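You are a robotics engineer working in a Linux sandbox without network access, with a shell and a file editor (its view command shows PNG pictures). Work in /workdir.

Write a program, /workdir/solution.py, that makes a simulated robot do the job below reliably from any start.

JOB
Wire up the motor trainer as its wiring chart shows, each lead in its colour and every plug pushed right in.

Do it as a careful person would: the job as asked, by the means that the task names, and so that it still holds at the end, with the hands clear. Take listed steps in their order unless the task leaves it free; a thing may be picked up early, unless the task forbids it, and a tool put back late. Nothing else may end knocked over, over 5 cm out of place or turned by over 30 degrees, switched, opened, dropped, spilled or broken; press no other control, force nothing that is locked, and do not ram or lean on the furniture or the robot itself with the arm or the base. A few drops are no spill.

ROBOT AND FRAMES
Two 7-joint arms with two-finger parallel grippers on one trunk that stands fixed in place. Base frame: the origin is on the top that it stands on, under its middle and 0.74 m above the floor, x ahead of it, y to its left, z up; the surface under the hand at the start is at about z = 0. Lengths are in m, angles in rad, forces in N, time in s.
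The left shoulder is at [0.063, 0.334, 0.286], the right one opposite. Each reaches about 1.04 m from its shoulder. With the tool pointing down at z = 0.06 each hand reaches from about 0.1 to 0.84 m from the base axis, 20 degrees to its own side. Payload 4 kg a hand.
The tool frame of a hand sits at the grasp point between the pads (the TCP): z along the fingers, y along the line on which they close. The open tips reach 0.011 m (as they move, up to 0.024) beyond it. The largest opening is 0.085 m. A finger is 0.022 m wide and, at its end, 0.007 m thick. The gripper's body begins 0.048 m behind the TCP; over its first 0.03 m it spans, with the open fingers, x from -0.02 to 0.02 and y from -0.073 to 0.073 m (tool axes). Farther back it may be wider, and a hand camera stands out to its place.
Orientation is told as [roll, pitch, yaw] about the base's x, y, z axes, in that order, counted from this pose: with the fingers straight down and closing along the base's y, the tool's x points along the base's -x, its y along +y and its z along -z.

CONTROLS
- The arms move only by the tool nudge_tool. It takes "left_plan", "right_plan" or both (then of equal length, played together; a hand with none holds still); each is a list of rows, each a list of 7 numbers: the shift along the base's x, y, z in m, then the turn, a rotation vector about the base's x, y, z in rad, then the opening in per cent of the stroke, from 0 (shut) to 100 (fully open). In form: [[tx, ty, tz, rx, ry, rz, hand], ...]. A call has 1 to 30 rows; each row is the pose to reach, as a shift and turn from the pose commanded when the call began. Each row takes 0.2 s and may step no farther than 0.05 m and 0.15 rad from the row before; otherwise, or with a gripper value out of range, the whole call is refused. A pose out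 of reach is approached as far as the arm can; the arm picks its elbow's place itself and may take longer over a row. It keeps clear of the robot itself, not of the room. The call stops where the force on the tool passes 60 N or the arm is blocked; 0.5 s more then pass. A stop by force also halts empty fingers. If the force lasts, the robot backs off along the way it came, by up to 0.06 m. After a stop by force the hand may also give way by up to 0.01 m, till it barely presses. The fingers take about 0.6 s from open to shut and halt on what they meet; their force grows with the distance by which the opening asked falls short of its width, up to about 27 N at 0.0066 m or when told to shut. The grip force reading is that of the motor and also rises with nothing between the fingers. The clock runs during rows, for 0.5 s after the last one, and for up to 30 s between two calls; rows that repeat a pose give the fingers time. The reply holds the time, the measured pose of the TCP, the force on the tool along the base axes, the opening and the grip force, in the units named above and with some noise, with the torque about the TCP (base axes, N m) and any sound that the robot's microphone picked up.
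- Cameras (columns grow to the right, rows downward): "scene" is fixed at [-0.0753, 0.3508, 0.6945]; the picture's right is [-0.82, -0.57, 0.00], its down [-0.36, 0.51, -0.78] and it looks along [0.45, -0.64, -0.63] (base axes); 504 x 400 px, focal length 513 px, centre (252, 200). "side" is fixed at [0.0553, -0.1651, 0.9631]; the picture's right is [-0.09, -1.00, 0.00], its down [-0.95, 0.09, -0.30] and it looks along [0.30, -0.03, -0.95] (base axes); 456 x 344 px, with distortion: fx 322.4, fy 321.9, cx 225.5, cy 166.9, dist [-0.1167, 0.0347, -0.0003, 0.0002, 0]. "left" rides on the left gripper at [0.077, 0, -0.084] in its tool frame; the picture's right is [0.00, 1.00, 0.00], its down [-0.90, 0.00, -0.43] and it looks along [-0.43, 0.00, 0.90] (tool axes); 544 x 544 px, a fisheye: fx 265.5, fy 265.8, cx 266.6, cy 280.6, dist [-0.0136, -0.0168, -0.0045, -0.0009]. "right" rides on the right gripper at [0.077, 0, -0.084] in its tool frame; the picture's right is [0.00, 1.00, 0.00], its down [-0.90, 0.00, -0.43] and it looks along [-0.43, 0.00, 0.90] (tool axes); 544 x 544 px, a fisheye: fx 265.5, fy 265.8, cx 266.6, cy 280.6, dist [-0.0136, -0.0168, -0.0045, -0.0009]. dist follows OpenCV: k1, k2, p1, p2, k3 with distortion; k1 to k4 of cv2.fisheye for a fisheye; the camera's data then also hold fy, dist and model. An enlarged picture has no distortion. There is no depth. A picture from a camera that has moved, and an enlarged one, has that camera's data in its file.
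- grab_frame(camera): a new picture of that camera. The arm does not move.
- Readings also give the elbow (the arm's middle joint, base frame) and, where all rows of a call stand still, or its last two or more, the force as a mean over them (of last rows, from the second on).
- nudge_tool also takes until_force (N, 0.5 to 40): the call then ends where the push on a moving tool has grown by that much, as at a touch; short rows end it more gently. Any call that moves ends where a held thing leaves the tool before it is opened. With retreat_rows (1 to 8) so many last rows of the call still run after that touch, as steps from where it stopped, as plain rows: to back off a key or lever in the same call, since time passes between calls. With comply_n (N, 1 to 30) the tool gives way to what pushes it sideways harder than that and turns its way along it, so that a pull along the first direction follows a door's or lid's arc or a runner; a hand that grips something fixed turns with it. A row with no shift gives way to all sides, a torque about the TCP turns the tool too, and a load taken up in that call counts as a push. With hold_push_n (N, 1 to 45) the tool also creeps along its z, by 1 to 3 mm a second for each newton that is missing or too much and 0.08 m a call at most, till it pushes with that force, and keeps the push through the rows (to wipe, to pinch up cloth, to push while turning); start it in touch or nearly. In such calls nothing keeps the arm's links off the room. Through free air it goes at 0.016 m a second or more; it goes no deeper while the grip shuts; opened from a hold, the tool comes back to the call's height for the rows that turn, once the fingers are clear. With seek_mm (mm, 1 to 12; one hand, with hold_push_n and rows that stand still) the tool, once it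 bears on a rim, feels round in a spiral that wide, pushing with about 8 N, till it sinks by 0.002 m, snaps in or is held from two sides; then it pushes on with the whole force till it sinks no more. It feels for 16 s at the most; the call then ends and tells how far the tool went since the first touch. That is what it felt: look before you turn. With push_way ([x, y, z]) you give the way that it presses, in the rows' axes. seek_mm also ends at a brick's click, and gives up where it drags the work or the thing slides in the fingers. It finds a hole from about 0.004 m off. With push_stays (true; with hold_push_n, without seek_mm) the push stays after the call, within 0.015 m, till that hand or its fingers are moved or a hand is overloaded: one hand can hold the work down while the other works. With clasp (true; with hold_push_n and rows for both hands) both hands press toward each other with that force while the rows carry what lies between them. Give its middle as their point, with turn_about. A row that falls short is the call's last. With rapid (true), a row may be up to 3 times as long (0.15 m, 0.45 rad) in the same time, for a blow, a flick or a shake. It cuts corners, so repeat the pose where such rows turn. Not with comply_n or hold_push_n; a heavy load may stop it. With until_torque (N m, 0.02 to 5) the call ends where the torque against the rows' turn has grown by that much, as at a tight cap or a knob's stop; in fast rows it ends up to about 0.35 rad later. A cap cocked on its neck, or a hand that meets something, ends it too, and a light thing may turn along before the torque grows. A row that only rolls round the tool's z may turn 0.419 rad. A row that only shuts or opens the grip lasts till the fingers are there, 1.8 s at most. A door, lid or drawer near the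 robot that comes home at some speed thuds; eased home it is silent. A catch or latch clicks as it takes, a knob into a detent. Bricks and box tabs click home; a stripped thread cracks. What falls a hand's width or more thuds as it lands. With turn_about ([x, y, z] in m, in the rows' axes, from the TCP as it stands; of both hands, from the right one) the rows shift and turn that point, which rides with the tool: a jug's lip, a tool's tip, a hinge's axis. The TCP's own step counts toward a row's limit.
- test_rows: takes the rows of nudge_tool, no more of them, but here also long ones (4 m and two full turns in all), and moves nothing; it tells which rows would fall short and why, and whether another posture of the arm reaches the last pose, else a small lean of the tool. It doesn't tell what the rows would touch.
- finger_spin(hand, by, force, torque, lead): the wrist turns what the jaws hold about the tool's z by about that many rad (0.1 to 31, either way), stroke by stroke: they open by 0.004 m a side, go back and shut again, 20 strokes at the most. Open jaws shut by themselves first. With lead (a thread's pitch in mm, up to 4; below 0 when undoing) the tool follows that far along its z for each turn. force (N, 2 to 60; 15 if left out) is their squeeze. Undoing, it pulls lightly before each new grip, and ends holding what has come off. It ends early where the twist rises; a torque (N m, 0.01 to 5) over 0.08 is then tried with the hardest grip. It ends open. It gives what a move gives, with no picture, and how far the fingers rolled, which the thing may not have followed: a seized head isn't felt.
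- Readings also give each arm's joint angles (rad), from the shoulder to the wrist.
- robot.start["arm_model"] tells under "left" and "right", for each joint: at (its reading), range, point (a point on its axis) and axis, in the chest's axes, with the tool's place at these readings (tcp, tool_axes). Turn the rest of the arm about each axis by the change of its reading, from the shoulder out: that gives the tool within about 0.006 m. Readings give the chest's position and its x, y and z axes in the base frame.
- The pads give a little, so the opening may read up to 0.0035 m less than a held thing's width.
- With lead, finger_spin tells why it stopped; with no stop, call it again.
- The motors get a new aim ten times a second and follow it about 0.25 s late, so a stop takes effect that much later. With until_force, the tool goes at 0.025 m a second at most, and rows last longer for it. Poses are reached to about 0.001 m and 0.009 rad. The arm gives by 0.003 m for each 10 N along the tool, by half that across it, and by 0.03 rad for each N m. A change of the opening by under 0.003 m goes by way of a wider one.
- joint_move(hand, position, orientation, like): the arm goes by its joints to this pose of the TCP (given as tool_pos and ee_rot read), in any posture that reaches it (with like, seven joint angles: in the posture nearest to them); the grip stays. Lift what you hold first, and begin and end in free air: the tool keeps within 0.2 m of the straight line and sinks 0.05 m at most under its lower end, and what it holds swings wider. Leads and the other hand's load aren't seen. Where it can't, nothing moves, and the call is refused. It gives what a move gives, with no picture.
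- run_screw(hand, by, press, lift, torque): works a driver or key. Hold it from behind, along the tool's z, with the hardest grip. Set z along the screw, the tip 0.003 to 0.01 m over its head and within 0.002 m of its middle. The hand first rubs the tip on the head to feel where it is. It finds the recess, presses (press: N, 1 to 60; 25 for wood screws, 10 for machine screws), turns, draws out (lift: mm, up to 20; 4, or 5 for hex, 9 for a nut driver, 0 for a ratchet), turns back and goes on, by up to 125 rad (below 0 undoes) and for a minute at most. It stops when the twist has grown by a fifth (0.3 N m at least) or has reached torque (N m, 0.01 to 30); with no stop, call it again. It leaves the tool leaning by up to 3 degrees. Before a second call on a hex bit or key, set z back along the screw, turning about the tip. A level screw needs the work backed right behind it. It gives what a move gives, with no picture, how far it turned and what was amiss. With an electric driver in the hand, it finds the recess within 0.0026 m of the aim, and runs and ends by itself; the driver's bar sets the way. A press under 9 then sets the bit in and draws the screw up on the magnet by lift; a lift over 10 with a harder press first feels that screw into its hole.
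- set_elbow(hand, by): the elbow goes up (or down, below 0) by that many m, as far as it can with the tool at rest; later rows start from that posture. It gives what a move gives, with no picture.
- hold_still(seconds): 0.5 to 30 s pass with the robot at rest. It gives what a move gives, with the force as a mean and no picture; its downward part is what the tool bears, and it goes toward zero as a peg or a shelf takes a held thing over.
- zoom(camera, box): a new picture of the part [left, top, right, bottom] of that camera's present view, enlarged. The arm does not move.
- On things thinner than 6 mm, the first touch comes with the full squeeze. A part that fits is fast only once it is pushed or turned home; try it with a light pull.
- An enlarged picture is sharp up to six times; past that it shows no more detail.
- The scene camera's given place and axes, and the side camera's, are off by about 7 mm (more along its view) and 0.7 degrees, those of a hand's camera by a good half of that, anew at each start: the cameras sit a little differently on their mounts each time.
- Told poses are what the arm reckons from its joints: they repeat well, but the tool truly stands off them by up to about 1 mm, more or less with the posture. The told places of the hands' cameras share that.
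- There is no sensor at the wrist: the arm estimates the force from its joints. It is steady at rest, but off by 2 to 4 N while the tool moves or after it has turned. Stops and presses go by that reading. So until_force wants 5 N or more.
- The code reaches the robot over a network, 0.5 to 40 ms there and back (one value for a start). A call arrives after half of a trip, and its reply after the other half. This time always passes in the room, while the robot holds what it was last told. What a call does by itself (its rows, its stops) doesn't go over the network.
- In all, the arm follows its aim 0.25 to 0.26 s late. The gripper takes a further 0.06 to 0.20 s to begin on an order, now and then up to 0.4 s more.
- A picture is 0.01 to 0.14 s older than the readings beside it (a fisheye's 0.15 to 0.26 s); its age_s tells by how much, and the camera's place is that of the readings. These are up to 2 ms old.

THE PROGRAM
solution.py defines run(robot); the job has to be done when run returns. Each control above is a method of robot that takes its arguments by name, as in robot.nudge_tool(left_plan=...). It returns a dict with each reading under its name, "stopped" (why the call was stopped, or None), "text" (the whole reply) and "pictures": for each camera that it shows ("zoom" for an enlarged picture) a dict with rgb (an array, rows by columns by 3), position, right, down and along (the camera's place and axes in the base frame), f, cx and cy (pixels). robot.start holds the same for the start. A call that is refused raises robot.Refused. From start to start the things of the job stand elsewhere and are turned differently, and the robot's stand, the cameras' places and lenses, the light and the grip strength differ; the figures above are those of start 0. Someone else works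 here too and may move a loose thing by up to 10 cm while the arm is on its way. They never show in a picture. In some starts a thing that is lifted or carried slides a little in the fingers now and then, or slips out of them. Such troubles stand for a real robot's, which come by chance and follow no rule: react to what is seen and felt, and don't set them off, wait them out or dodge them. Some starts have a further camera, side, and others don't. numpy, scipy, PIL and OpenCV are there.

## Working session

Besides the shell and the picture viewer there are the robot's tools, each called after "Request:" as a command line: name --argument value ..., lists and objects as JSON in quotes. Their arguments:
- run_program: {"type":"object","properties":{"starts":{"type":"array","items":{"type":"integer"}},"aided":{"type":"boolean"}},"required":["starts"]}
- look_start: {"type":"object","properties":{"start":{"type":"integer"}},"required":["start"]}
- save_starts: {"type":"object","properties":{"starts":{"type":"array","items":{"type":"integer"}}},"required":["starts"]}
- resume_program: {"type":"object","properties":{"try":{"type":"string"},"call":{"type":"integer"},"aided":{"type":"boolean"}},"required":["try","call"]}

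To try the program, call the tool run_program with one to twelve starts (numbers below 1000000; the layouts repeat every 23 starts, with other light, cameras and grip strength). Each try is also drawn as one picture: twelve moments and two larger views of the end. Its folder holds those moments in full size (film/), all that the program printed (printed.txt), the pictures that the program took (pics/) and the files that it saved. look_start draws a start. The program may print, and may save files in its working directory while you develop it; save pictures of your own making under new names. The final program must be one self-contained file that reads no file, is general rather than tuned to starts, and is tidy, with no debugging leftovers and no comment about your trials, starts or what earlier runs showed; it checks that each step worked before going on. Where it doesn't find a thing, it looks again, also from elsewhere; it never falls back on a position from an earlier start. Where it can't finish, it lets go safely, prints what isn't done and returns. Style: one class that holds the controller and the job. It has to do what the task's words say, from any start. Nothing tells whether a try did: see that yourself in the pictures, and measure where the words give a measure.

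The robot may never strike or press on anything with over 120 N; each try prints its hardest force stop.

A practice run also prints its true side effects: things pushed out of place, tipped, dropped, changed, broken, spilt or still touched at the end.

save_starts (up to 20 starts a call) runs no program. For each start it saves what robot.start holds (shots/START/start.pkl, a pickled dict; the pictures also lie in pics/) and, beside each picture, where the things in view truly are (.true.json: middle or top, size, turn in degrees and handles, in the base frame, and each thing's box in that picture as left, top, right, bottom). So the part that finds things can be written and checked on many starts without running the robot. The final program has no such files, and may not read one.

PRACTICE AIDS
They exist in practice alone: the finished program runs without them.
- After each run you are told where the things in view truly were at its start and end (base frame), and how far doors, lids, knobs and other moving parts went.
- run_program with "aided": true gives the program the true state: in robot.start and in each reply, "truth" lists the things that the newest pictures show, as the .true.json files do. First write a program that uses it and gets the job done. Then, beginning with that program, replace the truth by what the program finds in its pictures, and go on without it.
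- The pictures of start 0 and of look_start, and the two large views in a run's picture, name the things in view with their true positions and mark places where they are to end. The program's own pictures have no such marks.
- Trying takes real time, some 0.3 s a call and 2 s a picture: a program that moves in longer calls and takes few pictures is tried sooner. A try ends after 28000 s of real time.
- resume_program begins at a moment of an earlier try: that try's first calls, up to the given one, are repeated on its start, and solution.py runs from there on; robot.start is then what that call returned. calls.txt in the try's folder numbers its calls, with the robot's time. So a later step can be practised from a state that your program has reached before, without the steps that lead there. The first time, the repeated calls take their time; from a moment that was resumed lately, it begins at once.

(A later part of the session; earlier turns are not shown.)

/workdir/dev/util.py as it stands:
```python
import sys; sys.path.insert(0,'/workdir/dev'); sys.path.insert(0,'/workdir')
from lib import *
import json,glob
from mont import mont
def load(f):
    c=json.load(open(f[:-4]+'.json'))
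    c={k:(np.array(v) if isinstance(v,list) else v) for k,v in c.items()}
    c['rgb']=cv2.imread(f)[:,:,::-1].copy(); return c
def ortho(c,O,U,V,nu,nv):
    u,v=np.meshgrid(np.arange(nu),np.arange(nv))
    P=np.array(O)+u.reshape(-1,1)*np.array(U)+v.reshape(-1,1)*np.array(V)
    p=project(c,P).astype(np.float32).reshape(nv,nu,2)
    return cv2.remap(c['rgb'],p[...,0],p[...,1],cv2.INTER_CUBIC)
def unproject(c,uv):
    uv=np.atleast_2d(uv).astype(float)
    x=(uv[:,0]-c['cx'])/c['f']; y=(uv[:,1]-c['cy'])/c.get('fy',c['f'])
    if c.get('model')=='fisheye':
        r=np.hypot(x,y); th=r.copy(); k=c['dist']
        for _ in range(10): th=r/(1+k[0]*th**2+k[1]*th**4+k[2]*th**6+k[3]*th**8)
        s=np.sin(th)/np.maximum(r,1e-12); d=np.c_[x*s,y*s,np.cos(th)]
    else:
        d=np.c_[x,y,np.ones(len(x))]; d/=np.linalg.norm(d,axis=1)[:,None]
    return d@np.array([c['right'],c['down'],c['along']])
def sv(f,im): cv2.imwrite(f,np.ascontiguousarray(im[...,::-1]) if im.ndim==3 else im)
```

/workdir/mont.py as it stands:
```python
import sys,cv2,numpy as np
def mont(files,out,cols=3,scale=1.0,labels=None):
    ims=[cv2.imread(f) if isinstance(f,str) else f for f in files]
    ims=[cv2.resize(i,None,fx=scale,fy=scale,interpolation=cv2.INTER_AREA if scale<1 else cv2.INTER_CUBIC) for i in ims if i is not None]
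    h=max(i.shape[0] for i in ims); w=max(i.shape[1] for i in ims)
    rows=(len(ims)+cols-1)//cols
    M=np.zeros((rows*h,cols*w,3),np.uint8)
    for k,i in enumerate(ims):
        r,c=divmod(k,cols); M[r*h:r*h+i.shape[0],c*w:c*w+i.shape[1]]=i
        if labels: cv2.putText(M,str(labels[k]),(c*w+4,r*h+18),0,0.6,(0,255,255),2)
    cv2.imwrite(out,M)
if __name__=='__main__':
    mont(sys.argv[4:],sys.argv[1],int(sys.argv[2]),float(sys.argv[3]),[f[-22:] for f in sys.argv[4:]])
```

```bash
cd /workdir; cat dev/t13.py; cat dev/t14.py; cat dev/show.py; ls runs | tail -15; for s in 12 13 16; do echo == $s; grep -v '^   #' runs/013_start$s/log.txt | grep -v '  found' | cut -c1-170 | head -90; done
```

```text
"""t13.py RUN:n ... : top view and clutter map of the examine that ended at call n"""
from show import *
ims=[];lab=[]
for k,n in [a.split(':') for a in sys.argv[1:]]:
    run,rec,log=getrun(k); R=[r for r in rec if r['n']==int(n)]
    c=[r for r in R if r['kind']=='clutter'][0]; f=[r for r in R if r['kind']=='fit'][0]
    w=ctl(run,c); v=fat(f['views'][0]); p=M.Plug(*c['plug'])
    im=M.sample(draw(v).copy(),M.project(v,w.map_grid(p)))[::-1,::-1]
    cl=c['clutter'][::-1,::-1]
    a=cv2.resize(im,(543,543),interpolation=cv2.INTER_CUBIC); b=cv2.resize((cl*50+(cl>0)*55).astype(np.uint8)[...,None].repeat(3,2),(543,543),interpolation=0)
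    for x in (a,b):
        for s in (-1,1): cv2.rectangle(x,(271+s*30,271+12-33),(271+s*51,271+12+33),(0,255,0))
    ims+=[a,b]; lab+=[k+':'+n,'']
mont(ims,'v/a.png',4 if len(ims)>4 else 2,1,lab)
from t9 import *
out=evaluate(sys.argv[1].split(','),sys.argv[2].split(','))
for k in sorted(out): print(k,' '.join(f'{r[4]:.2f}'+(f'({r[3]:.0f})' if abs(r[3])>2.5 else '') for r in sorted(out[k],key=lambda r:r[4])))
"""show.py RUN n1 n2 ... : montage of recorded views (by call number) with fits drawn"""
from util import *
import main as M
def fat(v):
    v=dict(v); v['rgb']=cv2.imdecode(v['rgb'],1).astype(np.float32); v['hidden']=cv2.imdecode(v['hidden'],0); v['tone']=np.log(v['rgb']+6)-v['base']; return v
def draw(v,fits=(),gain=None):
    g=gain or 160/np.percentile(v['rgb'],70)
    im=np.clip(v['rgb']*g,0,255).astype(np.uint8).copy(); im[v['hidden']>0,1]//=2
    for c,f in fits:
        p,n,m=M.plug_outline({**v},c,f)
        for u in M.project(v,c+p@f.T): cv2.circle(im,tuple(np.round(u*16).astype(int)),12,(0,255,0),-1,shift=4)
    return im[...,::-1]
def getrun(k):
    run=glob.glob(f'runs/{k}')[0] if glob.glob(f'runs/{k}') else glob.glob(f'runs/{k}*')[0]
    return (run,*pickle.load(open(run+'/rec.pkl','rb')))
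def ctl(run,r=None):
    st=int(run.split('start')[1]); S=pickle.load(open(f'shots/{st if os.path.exists(f"shots/{st}") else st%23}/start.pkl','rb'))
    class R: start=S; Refused=Exception
    w=M.TrainerWiring(R)
    if r: 
        w.hand=r['hand']; w.reading=r['reading']; w.trainer=r['trainer']; w.seated=r['seated']; w.wall=r['wall']; w.bench=r['bench']; w.mount_error=r['mount_error']; w.opening=dict.fromkeys(M.HANDS,0.02)
    return w
import os
if __name__=='__main__':
    run,rec,log=getrun(sys.argv[1])
    ims=[];lab=[]
    for n in map(int,sys.argv[2:]):
        for r in [r for r in rec if r['n']==n]:
            if r['kind']=='fit': ims.append(draw(fat(r['views'][-1]),[r['out'][1:3]])); lab.append(f"{n} fit{len(r['views'])}")
            if r['kind']=='find' and len(r['views'])>1:
                for v in r['views']: ims.append(draw(fat(v),[p[1:3] for p in r['out']])); lab.append(f"{n} find")
            if r['kind']=='clutter': ims.append(cv2.resize((r['clutter']*60+(r['clutter']>0)*15).astype(np.uint8)[...,None].repeat(3,2),(544,544),interpolation=0)); lab.append(f'{n} clutter')
    mont(ims,'v/a.png',3 if len(ims)>4 else 2,1,lab)
007_start0
008_start0
010_start1
011_start0
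011_start1
012_start0
012_start2
012_start7
012_start8
013_start10
013_start11
013_start12
013_start13
013_start16
013_start9
== 12
wall -0.447
coarse [398.0, -94.0, 0.0] 2.7755575615628914e-16
CAL right [396.7, -94.5, 1.2] -0.03 [3.4, -4.3, 2.4, -12.2, -16.4, 31.5]
coarse [398.0, -94.0, 0.0] 2.7755575615628914e-16
CAL left [395.3, -94.5, 0.3] -0.0008 [0.9, -1.3, -6.7, -5.3, -7.3, 2.1]
MOVE red [-94.0, 59.0] yaw -0 -> V+ hind 0.70 cost 0.04 ('left', -0.004, 0.0, False, None) 0.2s
  fit1 red score 1.00 [-95.5, 59.7, 5.9] err [0.9, 1.3, 0.2] yaw 3.3/3.0 pitch -0.3/0 z [0.0, 0.012]
  fit2 red score 1.00 [-95.4, 59.7, 6.2] err [1.0, 1.3, 0.5] yaw 3.3/3.0 pitch -0.3/0 z [0.0, 0.012]
  WAY 0.04 ('left', -0.004, 0.0, False, None) landing [0.0, 0.0]
  exit [0.0, 0.0]
  held red score 0.77 err [0.6, 1.3, 0.1] yaw 0.0/0.0 pitch 0.0/0 z [0.03, 0.042]
  lineup hole [0.0, 0.6, 0.3] grip [-4.0, 0.0, 19.8] -> [-3.8, 1.1, 19.8] turn [-0.0, 0.0, -0.1]
  depth 14.7
the red plug snapped into V+
MOVE blue [-91.0, -49.0] yaw -23 -> M1 hind 0.71 cost 0.20 ('left', -0.004, 0.0, False, None) 0.1s
  fit1 blue score 1.00 [-93.0, -48.4, 5.2] err [0.5, 1.8, -0.5] yaw -21.0/-21.0 pitch -0.9/0 z [0.0, 0.012]
  fit2 blue score 1.00 [-93.1, -48.3, 6.3] err [0.4, 1.7, 0.6] yaw -20.9/-21.0 pitch -0.4/0 z [0.0, 0.012]
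  WAY 0.20 ('left', -0.004, 0.0, False, None) landing [0.0, 0.0]
  exit [0.0, 0.0]
  held blue score 0.74 err [0.6, 1.2, 0.1] yaw -0.1/0.0 pitch -0.6/0 z [0.03, 0.042]
  lineup hole [0.0, 0.4, 0.4] grip [-4.2, 0.0, 20.0] -> [-4.7, 0.8, 20.1] turn [-0.0, -0.7, -0.1]
  depth 14.2
the blue plug snapped into M1
MOVE blue [-62.0, 3.0] yaw 30 -> B hind 0.40 cost 0.10 ('left', -0.004, 0.0, False, None) 0.1s
  fit1 blue score 1.00 [-63.7, 2.6, 6.9] err [1.7, 0.3, 0.2] yaw 29.3/29.0 pitch -0.4/0 z [0.0, 0.014]
  fit2 blue score 0.98 [-63.7, 2.6, 7.4] err [1.6, 0.3, 0.7] yaw 29.3/29.0 pitch 0.1/0 z [0.0, 0.014]
  WAY 0.11 ('left', -0.004, 0.0, False, None) landing [0.0, 0.0]
  exit [0.0, 0.0]
  held blue score 0.81 err [0.2, 2.3, -0.7] yaw 1.4/0.0 pitch -0.4/0 z [0.03, 0.044]
  lineup hole [0.0, 0.8, 0.4] grip [-4.0, -0.0, 19.7] -> [-3.9, 1.8, 19.8] turn [-0.0, -0.3, -1.3]
  depth 14.3
the blue plug snapped into B
MOVE yellow [-115.0, -150.0] yaw 7 -> A hind 0.88 cost 0.29 ('left', -0.004, 0.0, False, None) 0.1s
  fit1 yellow score 1.00 [-115.5, -148.9, 4.6] err [1.7, 0.7, -1.1] yaw 11.1/11.0 pitch -0.4/0 z [0.0, 0.012]
  fit2 yellow score 1.00 [-115.5, -148.9, 5.9] err [1.8, 0.7, 0.2] yaw 11.1/11.0 pitch -0.7/0 z [0.0, 0.012]
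  WAY 0.27 ('left', -0.004, 0.0, False, None) landing [0.0, 0.0]
  exit [0.0, 0.0]
  held yellow score 0.77 err [1.0, 1.4, -0.0] yaw 0.2/0.0 pitch -0.9/-1 z [0.029, 0.042]
  lineup hole [0.0, 0.8, 0.6] grip [-3.8, 0.0, 19.5] -> [-3.4, 1.0, 19.6] turn [-0.0, -0.8, -0.1]
  depth 14.8
the yellow plug snapped into A
MOVE black [-46.0, 167.0] yaw 30 -> GND hind 1.17 cost 0.06 ('left', -0.004, 0.0, False, None) 0.4s
  fit1 black score 0.99 [-48.9, 163.9, 5.9] err [1.8, 0.6, 0.2] yaw 33.0/33.0 pitch -1.5/0 z [0.0, 0.012]
  fit2 black score 0.90 [-49.1, 163.8, 5.9] err [1.6, 0.6, 0.2] yaw 33.0/33.0 pitch -0.0/0 z [0.0, 0.012]
  WAY 0.07 ('left', -0.004, 0.0, False, None) landing [0.0, 0.0]
setback: the fingers don't hold the black plug alone
MOVE yellow [-97.0, -198.0] yaw -68 -> M2 hind 0.43 cost 0.90 ('left', -0.004, -0.15, False, None) 0.3s
  fit1 yellow score 1.00 [-98.6, -193.7, 6.4] err [-0.7, 0.8, -0.3] yaw -63.1/-63.0 pitch 0.4/0 z [0.0, 0.014]
  fit2 yellow score 1.00 [-98.6, -193.7, 7.9] err [-0.7, 0.8, 1.3] yaw -63.2/-63.0 pitch -0.9/0 z [0.0, 0.014]
  WAY 0.80 ('left', -0.004, 0.0, False, None) landing [0.0, 0.0]
  exit [0.0, 0.0]
  held yellow score 0.79 err [0.7, 0.7, 0.2] yaw -0.1/0.0 pitch -0.2/0 z [0.03, 0.043]
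  lineup hole [0.0, 0.6, 0.5] grip [-3.8, -0.0, 20.1] -> [-5.3, 0.8, 20.1] turn [0.0, -0.1, -0.0]
  depth 13.1
the yellow plug snapped into M2
MOVE red [-71.0, 141.0] yaw 37 -> 12V hind 1.48 cost 0.07 ('left', -0.004, 0.0, False, None) 0.2s
  fit1 red score 1.00 [-74.6, 137.9, 6.7] err [2.1, 0.4, 1.0] yaw 36.4/36.0 pitch -1.2/0 z [0.0, 0.012]
  fit2 red score 1.00 [-74.6, 137.8, 6.6] err [2.0, 0.4, 1.0] yaw 36.4/36.0 pitch -0.3/0 z [0.0, 0.012]
  WAY 0.49 ('left', -0.004, 0.0, False, None) landing [-0.0, -5.0]
  exit [0.0, -8.0]
  held red score 0.77 err [1.0, 1.6, 0.3] yaw 0.2/0.0 pitch -1.3/-1 z [0.031, 0.044]
  lineup hole [0.0, 0.7, 0.2] grip [-3.9, -0.0, 22.7] -> [-3.2, 0.9, 22.1] turn [-0.0, -1.3, -0.1]
  depth 14.9
the red plug snapped into 12V
MOVE black [-73.0, 213.0] yaw 30 -> GND hind 0.97 cost 0.11 ('left', -0.004, 0.0, False, None) 0.1s
  fit1 black score 1.00 [-78.5, 209.2, 6.4] err [1.0, 0.4, -0.3] yaw 32.7/33.0 pitch -1.2/0 z [0.001, 0.013]
  fit2 black score 0.85 [-78.7, 209.2, 9.0] err [0.7, 0.4, 2.3] yaw 32.8/33.0 pitch 0.7/0 z [0.001, 0.013]
  WAY 0.13 ('left', -0.004, 0.0, False, None) landing [0.0, 0.0]
  exit [0.0, 0.0]
  held black score 0.68 err [0.6, 1.4, -0.3] yaw 0.4/0.0 pitch -0.2/0 z [0.031, 0.043]
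  lineup hole [0.0, 0.5, 0.4] grip [-3.8, -0.0, 19.9] -> [-4.2, 0.8, 19.9] turn [-0.0, -0.1, -0.3]
  depth 14.3
the black plug snapped into GND
MOVE black [-61.0, 129.0] yaw 67 -> 0V hind 0.32 cost 0.10 ('left', -0.004, 0.0, False, None) 0.1s
  fit1 black score 1.00 [-63.6, 124.4, 6.6] err [1.3, -1.2, -0.1] yaw 65.7/66.0 pitch 0.8/0 z [0.0, 0.015]
  fit2 black score 0.89 [-63.9, 124.7, 9.4] err [1.6, -0.8, 2.8] yaw 66.5/66.0 pitch -3.7/0 z [0.0, 0.015]
  WAY 0.09 ('left', -0.004, 0.0, False, None) landing [0.0, 0.0]
  exit [-4.0, 0.0]
  held black score 0.66 err [1.0, 1.4, -0.4] yaw 0.1/0.0 pitch -0.5/0 z [0.029, 0.044]
  lineup hole [0.0, 0.8, 0.6] grip [-4.2, 0.0, 19.6] -> [-3.6, 0.9, 19.2] turn [0.0, -0.5, 0.1]
  depth 15.2
the black plug snapped into 0V
  socket 12V score 0.89 [0.5, 0.8, 0.7] err [0.9, 1.3, 1.0] yaw -0.2/0.0 pitch 0.2/0 z [0.03, 0.042]
  socket V+ score 0.99 [0.7, 0.5, -0.1] err [1.0, 1.0, 0.2] yaw -0.3/0.0 pitch 0.2/0 z [0.03, 0.042]
  socket 0V score 0.99 [0.5, 0.5, 0.4] err [0.9, 1.0, 0.7] yaw -0.0/0.0 pitch 0.2/0 z [0.029, 0.044]
  socket GND score 0.96 [0.7, 0.8, 0.1] err [1.0, 1.2, 0.4] yaw -0.1/0.0 pitch 0.1/0 z [0.03, 0.042]
  socket B score 0.84 [1.2, 1.3, 0.2] err [1.4, 1.8, 0.5] yaw -0.5/-1.0 pitch 0.1/0 z [0.029, 0.043]
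  socket M1 score 0.94 [1.2, 0.5, 0.0] err [1.4, 1.0, 0.3] yaw 0.2/0.0 pitch 0.2/0 z [0.03, 0.042]
  socket A score 0.81 [1.0, 0.5, 0.4] err [1.3, 1.0, 0.7] yaw -0.1/0.0 pitch 0.1/0 z [0.03, 0.042]
  socket M2 score 0.98 [1.2, 0.3, 0.2] err [1.4, 0.8, 0.5] yaw 0.3/0.0 pitch 0.0/0 z [0.03, 0.043]
== 13
wall -0.447
coarse [394.0, -98.0, 0.0] 2.7755575615628914e-16
CAL right [396.0, -94.2, 0.3] 0.0001 [0.1, 0.3, -4.5, -7.1, 2.7, 10.2]
coarse [394.0, -98.0, 0.0] 2.7755575615628914e-16
CAL left [395.1, -96.4, -0.0] 0.0023 [-0.8, 0.3, -3.1, -8.2, 2.5, 3.4]
MOVE red [-52.0, 107.0] yaw -7 -> V+ hind 0.68 cost 0.05 ('left', -0.004, 0.0, False, None) 0.1s
  fit1 red score 1.00 [-52.0, 107.3, 6.1] err [1.0, -1.3, 0.1] yaw -5.1/-5.0 pitch -1.4/0 z [0.0, 0.012]
  fit2 red score 1.00 [-52.2, 107.4, 6.5] err [0.8, -1.3, 0.4] yaw -4.9/-5.0 pitch 0.3/0 z [0.0, 0.012]
  WAY 0.03 ('left', -0.004, 0.0, False, None) landing [0.0, 0.0]
  exit [0.0, 0.0]
  held red score 0.73 err [0.7, -0.9, 0.1] yaw 0.0/0.0 pitch 0.1/0 z [0.03, 0.042]
  lineup hole [-0.0, 0.6, 0.6] grip [-3.6, 0.0, 20.1] -> [-3.6, -0.5, 19.9] turn [-0.0, 0.1, 0.2]
  depth 14.6
the red plug snapped into V+
MOVE red [-43.0, 164.0] yaw 23 -> 12V hind 0.61 cost 0.06 ('left', -0.004, 0.0, False, None) 0.1s
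  fit1 red score 1.00 [-45.1, 160.5, 7.3] err [0.3, -0.5, 0.3] yaw 18.4/18.0 pitch -0.1/0 z [0.0, 0.014]
  fit2 red score 1.00 [-45.2, 160.5, 8.0] err [0.3, -0.5, 1.0] yaw 18.5/18.0 pitch -0.6/0 z [0.0, 0.014]
  WAY 0.05 ('left', -0.004, 0.0, False, None) landing [0.0, 0.0]
  exit [0.0, 0.0]
  held red score 0.75 err [0.8, -0.6, 0.0] yaw 0.5/0.0 pitch -0.3/0 z [0.03, 0.044]
  lineup hole [-0.0, 0.8, 0.8] grip [-4.0, -0.0, 19.3] -> [-3.6, -0.2, 18.8] turn [-0.0, -0.2, -0.1]
  depth 15.2
the red plug snapped into 12V
MOVE black [-115.0, 174.0] yaw -7 -> GND hind 1.07 cost 0.10 ('left', -0.004, 0.0, False, None) 0.1s
  fit1 black score 1.00 [-117.5, 171.7, 5.6] err [0.4, -1.4, -1.4] yaw -10.1/-10.0 pitch -0.0/0 z [0.001, 0.013]
  fit2 black score 0.99 [-117.3, 171.6, 8.4] err [0.6, -1.3, 1.3] yaw -10.0/-10.0 pitch 0.9/0 z [0.001, 0.013]
  WAY 0.07 ('left', -0.004, 0.0, False, None) landing [0.0, 0.0]
  exit [0.0, 0.0]
  held black score 0.66 err [0.2, -0.9, -0.9] yaw 0.0/0.0 pitch -0.2/0 z [0.03, 0.043]
  lineup hole [-0.0, 0.6, 0.4] grip [-3.9, -0.0, 20.4] -> [-3.8, -0.4, 20.2] turn [-0.0, 0.0, 0.1]
  depth 14.6
the black plug snapped into GND
MOVE black [-98.0, 222.0] yaw 60 -> 0V hind 0.50 cost 0.18 ('left', -0.004, 0.0, False, None) 0.1s
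  fit1 black score 1.00 [-100.8, 217.9, 6.7] err [-0.6, -1.1, -0.3] yaw 61.7/61.0 pitch -0.9/0 z [0.0, 0.014]
  fit2 black score 0.83 [-100.9, 217.8, 8.6] err [-0.6, -1.1, 1.6] yaw 61.6/61.0 pitch -1.3/0 z [0.0, 0.014]
  WAY 0.19 ('left', -0.004, 0.0, False, None) landing [0.0, 0.0]
  exit [0.0, 0.0]
  held black score 0.63 err [0.0, -1.3, -0.5] yaw 0.3/0.0 pitch 0.1/0 z [0.03, 0.043]
  lineup hole [-0.0, 0.6, 0.4] grip [-4.0, 0.0, 20.0] -> [-4.6, -0.6, 19.9] turn [-0.0, -0.0, -0.0]
  depth 14.0
the black plug snapped into 0V
MOVE blue [-103.0, -54.0] yaw -7 -> M1 hind 1.33 cost 0.26 ('left', -0.004, 0.0, False, None) 0.2s
  fit1 blue score 1.00 [-102.8, -55.1, 4.8] err [0.7, -1.1, -1.3] yaw -10.5/-11.0 pitch 0.1/0 z [0.0, 0.012]
  fit2 blue score 1.00 [-102.7, -55.2, 6.0] err [0.8, -1.1, 0.0] yaw -10.5/-11.0 pitch -0.5/0 z [0.0, 0.012]
  WAY 0.24 ('left', -0.004, 0.0, False, None) landing [0.0, 0.0]
  exit [0.0, 0.0]
  held blue score 0.73 err [0.4, -0.6, -1.0] yaw -0.2/0.0 pitch -0.0/0 z [0.031, 0.043]
  lineup hole [-0.0, 0.7, 0.1] grip [-4.1, 0.0, 19.9] -> [-3.9, -0.2, 20.1] turn [-0.0, -0.1, 0.1]
  depth 14.5
the blue plug snapped into M1
MOVE blue [-80.0, 3.0] yaw 38 -> B hind 0.40 cost 0.12 ('left', -0.004, 0.0, False, None) 0.1s
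  fit1 blue score 1.00 [-81.8, 2.0, 7.6] err [-0.9, -1.1, 0.6] yaw 36.5/36.0 pitch -0.2/0 z [0.0, 0.015]
  fit2 blue score 0.99 [-81.8, 2.0, 7.8] err [-0.9, -1.1, 0.8] yaw 36.5/36.0 pitch -0.3/0 z [0.0, 0.015]
  WAY 0.12 ('left', -0.004, 0.0, False, None) landing [0.0, 0.0]
  exit [0.0, 0.0]
  held blue score 0.70 err [0.4, -1.5, -1.1] yaw 0.7/1.0 pitch -0.5/0 z [0.029, 0.044]
  lineup hole [-0.0, 0.6, 0.1] grip [-4.3, 0.0, 19.5] -> [-4.6, -0.4, 19.1] turn [-0.0, -0.5, -0.3]
  depth 14.0
the blue plug snapped into B
MOVE yellow [-88.0, -115.0] yaw -7 -> A hind 0.81 cost 0.20 ('left', -0.004, 0.0, False, None) 0.1s
  fit1 yellow score 1.00 [-88.9, -114.5, 4.5] err [0.6, -1.3, -1.5] yaw -5.7/-6.0 pitch -0.4/0 z [0.0, 0.012]
  fit2 yellow score 0.81 [-89.0, -114.5, 6.9] err [0.5, -1.3, 0.9] yaw -5.6/-6.0 pitch 0.0/0 z [0.0, 0.012]
  WAY 0.56 ('left', -0.004, 0.0, False, None) landing [36.0, -0.0]
setback: the fingers met something beside the plug
MOVE yellow [-92.0, -169.0] yaw -7 -> M2 hind 1.52 cost 0.43 ('left', -0.004, 0.0, False, None) 0.4s
  fit1 yellow score 1.00 [-95.2, -168.3, 4.8] err [0.4, -1.1, -1.2] yaw -5.4/-6.0 pitch -0.3/0 z [0.0, 0.012]
  fit2 yellow score 1.00 [-95.0, -168.3, 6.0] err [0.7, -1.1, -0.0] yaw -5.4/-6.0 pitch -0.1/0 z [0.0, 0.012]
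  WAY 0.40 ('left', -0.004, 0.0, False, None) landing [0.0, 0.0]
  exit [0.0, 0.0]
  held yellow score 0.73 err [0.1, -0.7, -0.1] yaw 0.1/0.0 pitch -0.6/0 z [0.03, 0.042]
  lineup hole [-0.0, 0.5, 0.1] grip [-3.7, 0.0, 20.5] -> [-3.3, -0.4, 20.6] turn [-0.0, -0.5, -0.1]
  depth 14.8
the yellow plug snapped into M2
MOVE yellow [-43.0, -93.0] yaw 0 -> A hind 0.47 cost 0.55 ('left', -0.01, 0.0, False, None) 0.1s
  fit1 yellow score 0.80 [-45.2, -92.2, 5.7] err [0.2, -0.7, -1.3] yaw 1.1/1.0 pitch 0.1/0 z [0.0, 0.015]
  fit2 yellow score 0.77 [-45.0, -92.3, 7.2] err [0.3, -0.8, 0.1] yaw 0.9/1.0 pitch -0.3/0 z [0.0, 0.015]
  WAY 0.93 ('left', -0.01, 0.0, False, None) landing [0.0, 10.0]
setback: the fingers met something beside the plug
MOVE yellow [-41.0, -93.0] yaw 0 -> A hind 0.47 cost 1.73 ('right', -0.016, 0.0, False, None) 0.2s
  fit1 yellow score 0.94 [-43.2, -90.7, 6.1] err [0.9, 1.1, -0.6] yaw 2.3/3.0 pitch -0.3/0 z [0.0, 0.015]
  fit2 yellow score 0.85 [-43.2, -90.5, 3.7] err [1.2, 1.4, -3.1] yaw 3.5/3.0 pitch 5.5/0 z [0.0, 0.015]
  WAY 1.53 ('right', -0.016, 0.0, False, None) landing [-0.0, 5.0]
  exit [0.0, 8.0]
  held yellow score 0.79 err [4.3, 1.6, -2.8] yaw 1.1/-1.0 pitch -2.8/-5 z [0.029, 0.049]
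  lineup hole [-0.0, 0.6, 0.2] grip [-16.4, 0.0, 25.4] -> [-19.8, 1.5, 25.5] turn [-0.1, -2.7, -0.9]
  held yellow score 0.58 err [4.6, 1.4, -9.0] yaw -1.0/-2.0 pitch -7.0/-31 z [0.031, 0.069]
  held yellow score 0.57 err [4.1, 1.5, -8.8] yaw -1.4/-1.0 pitch -6.7/-24 z [0.033, 0.067]
  held yellow score 0.70 err [7.2, 1.1, -8.2] yaw -0.5/0.0 pitch -4.1/-18 z [0.035, 0.063]
  lineup hole [0.0, 0.0, 0.0] grip [-19.8, 1.5, 25.5] -> [-22.4, 0.9, 23.4] turn [-0.1, -16.3, 1.4]
  held yellow score 0.57 err [6.2, 1.0, -10.7] yaw -0.4/0.0 pitch -4.5/-28 z [0.029, 0.066]
== 16
wall -0.448
coarse [392.0, -96.0, 0.0] -0.019999999999999737
CAL right [394.1, -94.2, 0.1] 0.0116 [0.4, -0.3, 2.5, -2.1, 4.4, -8.8]
coarse [392.0, -96.0, 0.0] -0.019999999999999737
CAL left [395.5, -94.8, 0.2] 0.0017 [-0.7, 0.7, 7.8, -1.6, 2.6, -11.9]
MOVE red [-113.0, 59.0] yaw 0 -> V+ hind 0.69 cost 0.04 ('left', -0.004, 0.0, False, None) 0.2s
  fit1 red score 1.00 [-114.0, 57.8, 6.1] err [0.4, 0.7, 0.3] yaw -1.4/-1.0 pitch -0.8/0 z [0.0, 0.012]
  fit2 red score 1.00 [-114.0, 57.8, 6.0] err [0.3, 0.7, 0.1] yaw -1.2/-1.0 pitch 0.4/0 z [0.0, 0.012]
  WAY 0.03 ('left', -0.004, 0.0, False, None) landing [0.0, 0.0]
  exit [0.0, 0.0]
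  held red score 0.74 err [0.9, 0.9, 0.7] yaw 0.2/0.0 pitch 0.1/0 z [0.03, 0.042]
  lineup hole [-0.0, 0.4, 0.6] grip [-4.2, -0.0, 20.5] -> [-4.3, 0.7, 20.3] turn [-0.0, -0.0, -0.3]
  depth 14.4
the red plug snapped into V+
MOVE red [-83.0, 144.0] yaw 38 -> 12V hind 0.47 cost 0.07 ('left', -0.004, 0.0, False, None) 0.1s
  fit1 red score 1.00 [-85.8, 140.9, 8.4] err [0.7, 0.9, 1.5] yaw 36.9/37.0 pitch -0.2/0 z [0.0, 0.015]
  fit2 red score 0.86 [-85.7, 140.9, 9.0] err [0.9, 0.8, 2.2] yaw 36.8/37.0 pitch -3.0/0 z [0.0, 0.015]
  WAY 0.07 ('left', -0.004, 0.0, False, None) landing [0.0, 0.0]
  exit [0.0, 0.0]
  held red score 0.71 err [0.7, 0.8, -0.1] yaw 0.3/0.0 pitch -0.1/0 z [0.029, 0.043]
  lineup hole [-0.0, 0.3, 0.6] grip [-3.9, -0.0, 20.1] -> [-3.9, 0.6, 19.7] turn [-0.0, -0.1, -0.4]
  depth 14.6
the red plug snapped into 12V
MOVE black [-103.0, 186.0] yaw -15 -> GND hind 0.91 cost 0.10 ('left', -0.004, 0.0, False, None) 0.3s
  fit1 black score 1.00 [-104.5, 183.9, 4.1] err [0.4, 0.3, -1.7] yaw -21.6/-22.0 pitch -0.9/0 z [0.0, 0.012]
  fit2 black score 0.97 [-104.7, 184.0, 5.6] err [0.2, 0.4, -0.3] yaw -21.6/-22.0 pitch 0.6/0 z [0.0, 0.012]
  WAY 0.06 ('left', -0.004, 0.0, False, None) landing [0.0, 0.0]
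  exit [0.0, 0.0]
  held black score 0.60 err [1.0, 0.2, 0.1] yaw 0.3/0.0 pitch -1.1/-1 z [0.03, 0.043]
  lineup hole [-0.0, 0.3, 0.1] grip [-4.3, -0.0, 19.6] -> [-4.1, 0.5, 19.4] turn [-0.0, -0.9, -0.2]
  depth 14.6
the black plug snapped into GND
MOVE black [-76.0, 228.0] yaw 53 -> 0V hind 0.52 cost 0.12 ('left', -0.004, 0.0, False, None) 0.1s
  fit1 black score 1.00 [-79.5, 223.2, 5.9] err [1.1, -0.1, -0.9] yaw 54.2/54.0 pitch -0.4/0 z [0.0, 0.014]
  fit2 black score 0.86 [-79.5, 223.2, 9.4] err [1.3, -0.1, 2.6] yaw 54.1/54.0 pitch -3.7/0 z [0.0, 0.014]
  WAY 0.15 ('left', -0.004, 0.0, False, None) landing [0.0, 0.0]
  exit [0.0, 0.0]
  held black score 0.65 err [1.1, 0.4, -0.6] yaw -0.4/0.0 pitch -0.0/0 z [0.03, 0.044]
  lineup hole [-0.0, 0.3, 0.5] grip [-4.0, 0.0, 19.6] -> [-3.9, 0.4, 19.3] turn [0.0, -0.1, 0.5]
  depth 14.7
the black plug snapped into 0V
MOVE yellow [-176.0, -112.0] yaw -15 -> M2 hind 0.66 cost 0.39 ('left', -0.004, 0.0, False, None) 0.2s
  fit1 yellow score 1.00 [-177.1, -112.7, 5.0] err [0.3, 0.8, -0.9] yaw -15.7/-16.0 pitch 0.0/0 z [0.0, 0.012]
  fit2 yellow score 1.00 [-177.1, -112.7, 5.9] err [0.3, 0.8, 0.1] yaw -15.7/-16.0 pitch 0.1/0 z [0.0, 0.012]
  WAY 0.35 ('left', -0.004, 0.0, False, None) landing [0.0, 0.0]
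  exit [0.0, 0.0]
  held yellow score 0.74 err [1.0, 0.8, 0.2] yaw -0.0/0.0 pitch -0.4/0 z [0.03, 0.043]
  lineup hole [-0.0, 0.6, 0.1] grip [-3.8, -0.0, 19.8] -> [-4.6, 0.7, 19.9] turn [-0.0, -0.2, -0.1]
  depth 13.3
the yellow plug snapped into M2
MOVE blue [-70.0, -82.0] yaw -37 -> M1 hind 0.65 cost 0.21 ('left', -0.004, 0.0, False, None) 0.1s
  fit1 blue score 1.00 [-71.2, -81.0, 4.2] err [0.4, 1.3, -2.6] yaw -35.0/-35.0 pitch 0.8/0 z [0.001, 0.013]
  fit2 blue score 1.00 [-71.0, -81.2, 7.4] err [0.6, 1.3, 0.6] yaw -34.8/-35.0 pitch 0.3/0 z [0.001, 0.013]
  WAY 0.19 ('left', -0.004, 0.0, False, None) landing [0.0, 0.0]
  exit [0.0, 0.0]
  held blue score 0.75 err [1.2, 0.4, -0.1] yaw 0.0/0.0 pitch -0.2/0 z [0.03, 0.043]
  lineup hole [-0.0, 0.7, 0.2] grip [-4.1, -0.0, 20.5] -> [-5.0, 0.9, 20.5] turn [0.0, -0.2, -0.2]
  depth 13.4
the blue plug snapped into M1
MOVE blue [-29.0, -37.0] yaw -15 -> B hind 0.60 cost 0.10 ('left', -0.004, 0.0, False, None) 0.1s
  fit1 blue score 1.00 [-32.1, -36.7, 7.5] err [0.1, 1.0, 0.7] yaw -15.1/-15.0 pitch -0.5/0 z [0.0, 0.015]
  fit2 blue score 0.84 [-32.0, -36.7, 7.0] err [0.2, 1.0, 0.2] yaw -15.0/-15.0 pitch -0.3/0 z [0.0, 0.015]
  WAY 0.09 ('left', -0.004, 0.0, False, None) landing [0.0, 0.0]
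  exit [0.0, 0.0]
  held blue score 0.59 err [0.9, 0.7, -0.5] yaw 0.0/0.0 pitch -0.4/0 z [0.029, 0.045]
  lineup hole [-0.0, 0.5, 0.4] grip [-3.7, -0.0, 19.8] -> [-4.8, 0.6, 19.7] turn [-0.0, -0.4, -0.2]
  depth 13.4
the blue plug snapped into B
MOVE yellow [-143.0, -61.0] yaw 75 -> A hind 0.40 cost 0.16 ('left', -0.004, 0.0, False, None) 0.1s
  fit1 yellow score 1.00 [-141.9, -61.1, 6.6] err [0.7, -0.1, -1.2] yaw 71.2/71.0 pitch 0.8/-2 z [-0.001, 0.017]
  fit2 yellow score 1.00 [-141.9, -61.0, 9.1] err [0.9, -0.1, 1.3] yaw 71.2/71.0 pitch -1.6/-2 z [-0.001, 0.017]
  WAY 0.32 ('left', -0.004, 0.0, False, None) landing [-44.0, -0.0]
setback: the fingers don't hold the yellow plug alone
MOVE yellow [-130.0, -33.0] yaw 68 -> A hind 0.35 cost 0.13 ('left', -0.004, 0.0, False, None) 0.1s
  fit1 yellow score 0.91 [-130.6, -33.5, 5.8] err [0.5, -0.5, -1.1] yaw 69.6/69.0 pitch -0.3/0 z [0.0, 0.014]
  fit2 yellow score 0.82 [-130.5, -33.5, 9.0] err [0.7, -0.6, 2.2] yaw 69.5/69.0 pitch -3.0/0 z [0.0, 0.014]
  WAY 0.60 ('left', -0.004, 0.0, False, None) landing [18.0, -0.0]
  exit [8.0, 4.0]
  held yellow score 0.78 err [0.4, 1.6, -0.9] yaw 1.8/0.0 pitch 1.0/0 z [0.03, 0.044]
  lineup hole [-0.0, 0.5, 0.4] grip [-4.1, -0.0, 22.5] -> [-3.8, 1.2, 22.7] turn [0.0, 1.1, -1.5]
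  depth 14.5
the yellow plug snapped into A
  socket 12V score 0.78 [0.5, 0.4, 0.4] err [0.7, 0.5, 0.5] yaw -1.0/0.0 pitch 0.3/0 z [0.029, 0.043]
  socket V+ score 0.99 [0.6, 0.2, 0.0] err [1.0, 0.4, 0.2] yaw -0.2/0.0 pitch 0.4/0 z [0.03, 0.042]
  socket 0V score 0.90 [0.5, 0.3, 0.4] err [0.7, 0.5, 0.6] yaw 1.5/1.0 pitch 0.2/0 z [0.029, 0.043]
  socket GND score 0.96 [0.5, 0.3, 0.2] err [0.9, 0.4, 0.3] yaw -0.1/0.0 pitch 0.4/0 z [0.03, 0.042]
  socket B score 0.59 [0.5, 1.1, 0.2] err [1.0, 1.2, 0.4] yaw 0.1/0.0 pitch 0.1/0 z [0.028, 0.044]
  socket M1 score 0.97 [0.4, 0.6, -0.0] err [1.1, 0.7, 0.1] yaw -0.3/0.0 pitch 0.3/0 z [0.03, 0.042]
  socket A score 0.89 [0.4, 0.9, 0.6] err [0.9, 1.1, 0.7] yaw -0.5/-1.0 pitch 0.2/-1 z [0.028, 0.043]
  socket M2 score 0.99 [0.4, 0.4, 0.3] err [1.1, 0.6, 0.5] yaw -0.0/0.0 pitch 0.4/0 z [0.03, 0.042]
```

```bash
cd /workdir; cat dev/t7.py; cat dev/util.py | head -40; grep -h CAL runs/01[23]*/log.txt; head -40 runs/013_start12/log.txt | cut -c1-200; ls runs/013_start12/pics | head -20
```

```text
from show import *
import time
rng=np.random.default_rng(int(sys.argv[1]))
sets=[]
for rn,hand,ns,sl,org in (('011_start1','right',(199,202,205,208),slice(-4,None),(.394,-.092)),('011_start1','left',(214,217,220,223),slice(-4,None),(.394,-.092)),('011_start0','right',(10,13,16,19),slice(2,6),(.45,-.148))):
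    run,rec,log=getrun(rn); L={n:r for n,_,_,r in log}
    w=ctl(run); w.hand=hand
    P=sorted(glob.glob(run+f'/pics/*_{hand}.png'))[sl]
    V=[]
    for n,p in zip(ns,P):
        w.reading=L[n-1]; V.append(w.as_view(load(p)))
    w.trainer={hand:(np.array([*org,0]),np.eye(3))}
    t=time.time(); e=w.fit_mount(V); T=w.trainer[hand]; print(rn,hand,np.round(e*1000,1),np.round(T[0]*1000,1),round(M.yaw_of(T[1]),4),time.time()-t)
    print("row",[w.find_row(v) and np.round(w.find_row(v)[0]*1000) for v in V]); V=[w.corrected(v,e) for v in V]
    for k in range(12):
        d=np.r_[rng.normal(0,0.005,3),rng.normal(0,0.007,3)]; o=np.r_[rng.normal(0,0.005,2),0]; y=rng.normal(0,0.012)
        w.trainer={hand:(T[0]+o,M.heading_frame(M.yaw_of(T[1])+y))}
        try: e2=w.fit_mount([w.corrected(v,d) for v in V]); print('  ',np.round(d[:3]*1000),np.round(o*1000),'res',np.round((e2+d)*1000,1),np.round((w.trainer[hand][0]-T[0])*1000,1))
        except M.Setback as s: print('  ',np.round(d[:3]*1000),np.round(o*1000),'FAIL',s)
import sys; sys.path.insert(0,'/workdir/dev'); sys.path.insert(0,'/workdir')
from lib import *
import json,glob
from mont import mont
def load(f):
    c=json.load(open(f[:-4]+'.json'))
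    c={k:(np.array(v) if isinstance(v,list) else v) for k,v in c.items()}
    c['rgb']=cv2.imread(f)[:,:,::-1].copy(); return c
def ortho(c,O,U,V,nu,nv):
    u,v=np.meshgrid(np.arange(nu),np.arange(nv))
    P=np.array(O)+u.reshape(-1,1)*np.array(U)+v.reshape(-1,1)*np.array(V)
    p=project(c,P).astype(np.float32).reshape(nv,nu,2)
    return cv2.remap(c['rgb'],p[...,0],p[...,1],cv2.INTER_CUBIC)
def unproject(c,uv):
    uv=np.atleast_2d(uv).astype(float)
    x=(uv[:,0]-c['cx'])/c['f']; y=(uv[:,1]-c['cy'])/c.get('fy',c['f'])
    if c.get('model')=='fisheye':
        r=np.hypot(x,y); th=r.copy(); k=c['dist']
        for _ in range(10): th=r/(1+k[0]*th**2+k[1]*th**4+k[2]*th**6+k[3]*th**8)
        s=np.sin(th)/np.maximum(r,1e-12); d=np.c_[x*s,y*s,np.cos(th)]
    else:
        d=np.c_[x,y,np.ones(len(x))]; d/=np.linalg.norm(d,axis=1)[:,None]
    return d@np.array([c['right'],c['down'],c['along']])
def sv(f,im): cv2.imwrite(f,np.ascontiguousarray(im[...,::-1]) if im.ndim==3 else im)
CAL right [395.1, -193.1, -0.1] 0.0166 [1.9, -2.5, -2.3, 10.1, 5.3, -22.0]
CAL left [395.3, -195.7, 0.1] -0.0039 [-3.8, 2.7, -6.8, 2.5, -0.9, 3.2]
CAL right [344.9, -94.2, 0.2] -0.0054 [1.7, -2.7, 5.0, 0.6, -6.3, 5.3]
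CAL left [345.9, -95.2, 0.1] 0.0035 [0.8, -1.5, -1.0, -1.6, -5.1, -7.6]
CAL right [396.7, -94.5, 1.2] -0.03 [3.4, -4.3, 2.4, -12.2, -16.4, 31.5]
CAL left [395.3, -94.5, 0.3] -0.0008 [0.9, -1.3, -6.7, -5.3, -7.3, 2.1]
CAL right [396.0, -94.2, 0.3] 0.0001 [0.1, 0.3, -4.5, -7.1, 2.7, 10.2]
CAL left [395.1, -96.4, -0.0] 0.0023 [-0.8, 0.3, -3.1, -8.2, 2.5, 3.4]
CAL right [394.1, -94.2, 0.1] 0.0116 [0.4, -0.3, 2.5, -2.1, 4.4, -8.8]
CAL left [395.5, -94.8, 0.2] 0.0017 [-0.7, 0.7, 7.8, -1.6, 2.6, -11.9]
CAL right [396.1, -94.3, -0.1] 0.0093 [-3.9, 5.7, 7.9, -4.3, 9.9, -0.9]
CAL left [394.8, -95.7, 0.3] -0.0022 [2.7, 8.7, -1.7, -2.7, -2.4, 8.6]
   #1 grab_frame
wall -0.447
   #2 joint r t=5.7 [0.5047, -0.2842, 0.7376] [-0.682, -0.929, 0.89] F [0.1, -1.6, -0.8] w 0.0851  ('q', [0.054, -0.195, -0.03, 1.145, -0.017, 1.105, -2.691], [0.1, -0.2, 0.0, 1.15, 0.0, 1.1, -2.7]) 
   #3 joint l t=8.8 [0.2997, -0.0397, 0.2603] [0.0, -0.349, -0.002] F [0.6, 1.8, 0.5] w 0.0851  ('q', [1.061, 0.279, -0.204, 1.758, 0.452, 1.042, 1.672], [1.06, 0.28, -0.2, 1.76, 0.45, 1.04, 1.67]) 
   #4 nudge l t=9.7 [0.3, -0.0395, 0.2603] [0.0, -0.349, -0.002] F [-0.2, 0.8, -0.6] w 0.0851   
   #5 grab_frame
coarse [398.0, -94.0, 0.0] 2.7755575615628914e-16
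   #6 nudge l t=11.0 [0.3, -0.0402, 0.3003] [0.0, -0.349, -0.002] F [-0.4, -0.5, -0.1] w 0.0851   
   #7 joint l t=14.5 [0.5042, 0.2843, 0.7391] [-0.688, -0.932, 0.698] F [1.6, 0.7, -0.5] w 0.0851  ('q', [0.134, -0.201, 0.019, 1.147, 0.019, 1.103, 2.688], [0.1, -0.2, 0.0, 1.15, 0.0, 1.1, 2.7]) 
   #8 joint r t=30.8 [0.3179, -0.1741, 0.2198] [0.005, -0.002, -0.002] F [2.0, -0.9, -0.4] w 0.0851  ('q', [1.325, 0.105, 0.871, 2.091, -0.101, 0.981, 2.74], [1.41, 0.12, 0.97, 2.09, -0.12, 0.99, 2.76
   #9 nudge r t=31.7 [0.3179, -0.1741, 0.2198] [0.005, -0.002, -0.002] F [1.9, -1.0, -0.4] w 0.0851   
   #10 grab_frame
   #11 joint r t=36.4 [0.3381, -0.1343, 0.1354] [-0.003, -0.351, 0.002] F [1.3, -0.7, 0.6] w 0.0851  ('q', [0.354, 0.295, -0.593, 2.346, 0.976, 0.539, 1.379], [0.35, 0.3, -0.6, 2.35, 0.98, 0.54, 1.37]
   #12 nudge r t=37.4 [0.3382, -0.1344, 0.1356] [-0.003, -0.351, 0.0] F [1.3, -0.5, 0.6] w 0.0851   
   #13 grab_frame
   #14 joint r t=49.6 [0.3478, -0.2136, 0.1345] [0.0, -0.152, 0.7] F [1.1, -0.5, -2.1] w 0.0851  ('q', [0.414, 0.202, 0.103, 2.328, -0.168, 0.478, -2.613], [0.36, 0.2, 0.04, 2.32, -0.14, 0.48, -2.64])
   #15 nudge r t=50.5 [0.3477, -0.2137, 0.1345] [0.0, -0.15, 0.7] F [1.1, -0.5, -1.9] w 0.0851   
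   #16 grab_frame
   #17 joint r t=64.3 [0.353, -0.1745, 0.1348] [0.0, -0.097, -0.349] F [-0.2, -0.4, -0.8] w 0.0851  ('q', [0.248, 0.312, -0.38, 2.18, 0.328, 0.641, 1.923], [0.25, 0.31, -0.38, 2.18, 0.33, 0.64, 1.92])
   #18 nudge r t=65.2 [0.3531, -0.1744, 0.1349] [0.0, -0.098, -0.351] F [-0.2, -0.5, -0.6] w 0.0851   
   #19 grab_frame
   #20 nudge r t=66.8 [0.3531, -0.1745, 0.1348] [0.0, -0.098, -0.351] F [-0.3, -0.6, -0.7] w 0.02   
CAL right [396.7, -94.5, 1.2] -0.03 [3.4, -4.3, 2.4, -12.2, -16.4, 31.5]
coarse [398.0, -94.0, 0.0] 2.7755575615628914e-16
   #21 nudge r t=70.6 [0.3523, -0.1742, 0.3005] [0.004, -0.098, -0.349] F [1.6, -0.1, -0.4] w 0.02   
   #22 joint r t=73.0 [0.5044, -0.2846, 0.7391] [0.688, -0.929, -0.7] F [1.1, 0.3, 0.3] w 0.02  ('q', [0.105, -0.197, 0.002, 1.143, 0.003, 1.107, 2.697], [0.1, -0.2, 0.0, 1.15, 0.0, 1.1, 2.7]) 
   #23 joint l t=75.6 [0.3178, -0.0342, 0.2198] [-0.002, 0.0, 0.002] F [-0.8, -0.5, 0.8] w 0.0851  ('q', [0.836, 0.414, -0.164, 1.634, 0.073, 1.098, 2.121], [0.82, 0.42, -0.18, 1.63, 0.08, 1.1, 2.11])
   #24 nudge l t=76.5 [0.3182, -0.0343, 0.2203] [-0.004, 0.0, 0.002] F [0.0, -1.1, -0.7] w 0.0851   
   #25 grab_frame
   #26 joint l t=78.8 [0.338, 0.0056, 0.1347] [-0.002, -0.347, -0.002] F [-0.1, 1.0, 0.7] w 0.0851  ('q', [1.107, 0.415, 0.038, 2.049, 0.55, 0.574, 1.62], [1.13, 0.41, 0.06, 2.05, 0.54, 0.57, 1.63]) 
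   #27 nudge l t=79.7 [0.3381, 0.0056, 0.1349] [-0.004, -0.347, 0.0] F [-0.6, 1.0, -0.2] w 0.0851   
   #28 grab_frame
   #29 joint l t=81.6 [0.3481, -0.0738, 0.1348] [0.0, -0.15, 0.702] F [1.8, 1.3, 1.1] w 0.0851  ('q', [1.058, 0.628, 0.028, 1.571, 0.159, 0.972, 1.314], [1.07, 0.63, 0.05, 1.57, 0.14, 0.97, 1.33]) 
   #30 nudge l t=82.5 [0.3478, -0.0738, 0.1347] [0.0, -0.15, 0.699] F [0.3, 1.4, 1.5] w 0.0851   
   #31 grab_frame
   #32 joint l t=86.2 [0.3525, -0.0338, 0.135] [0.004, -0.101, -0.347] F [-1.7, -2.6, -0.8] w 0.0851  ('q', [0.723, 0.538, -0.3, 1.778, 0.305, 0.787, 2.3], [0.72, 0.54, -0.3, 1.78, 0.3, 0.79, 2.31]) 
   #33 nudge l t=87.0 [0.3525, -0.0339, 0.135] [0.004, -0.101, -0.346] F [-1.3, -1.4, -0.4] w 0.0851   
   #34 grab_frame
   #35 nudge l t=88.8 [0.3525, -0.0339, 0.1349] [0.004, -0.101, -0.346] F [-0.6, -1.4, -0.2] w 0.02   
CAL left [395.3, -94.5, 0.3] -0.0008 [0.9, -1.3, -6.7, -5.3, -7.3, 2.1]
000_left.json
000_left.png
000_right.json
000_right.png
000_scene.json
000_scene.png
000_side.json
000_side.png
001_right.json
001_right.png
006_left.json
006_left.png
013_right.json
013_right.png
017_right.json
017_right.png
021_right.json
021_right.png
025_right.json
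025_right.png
```

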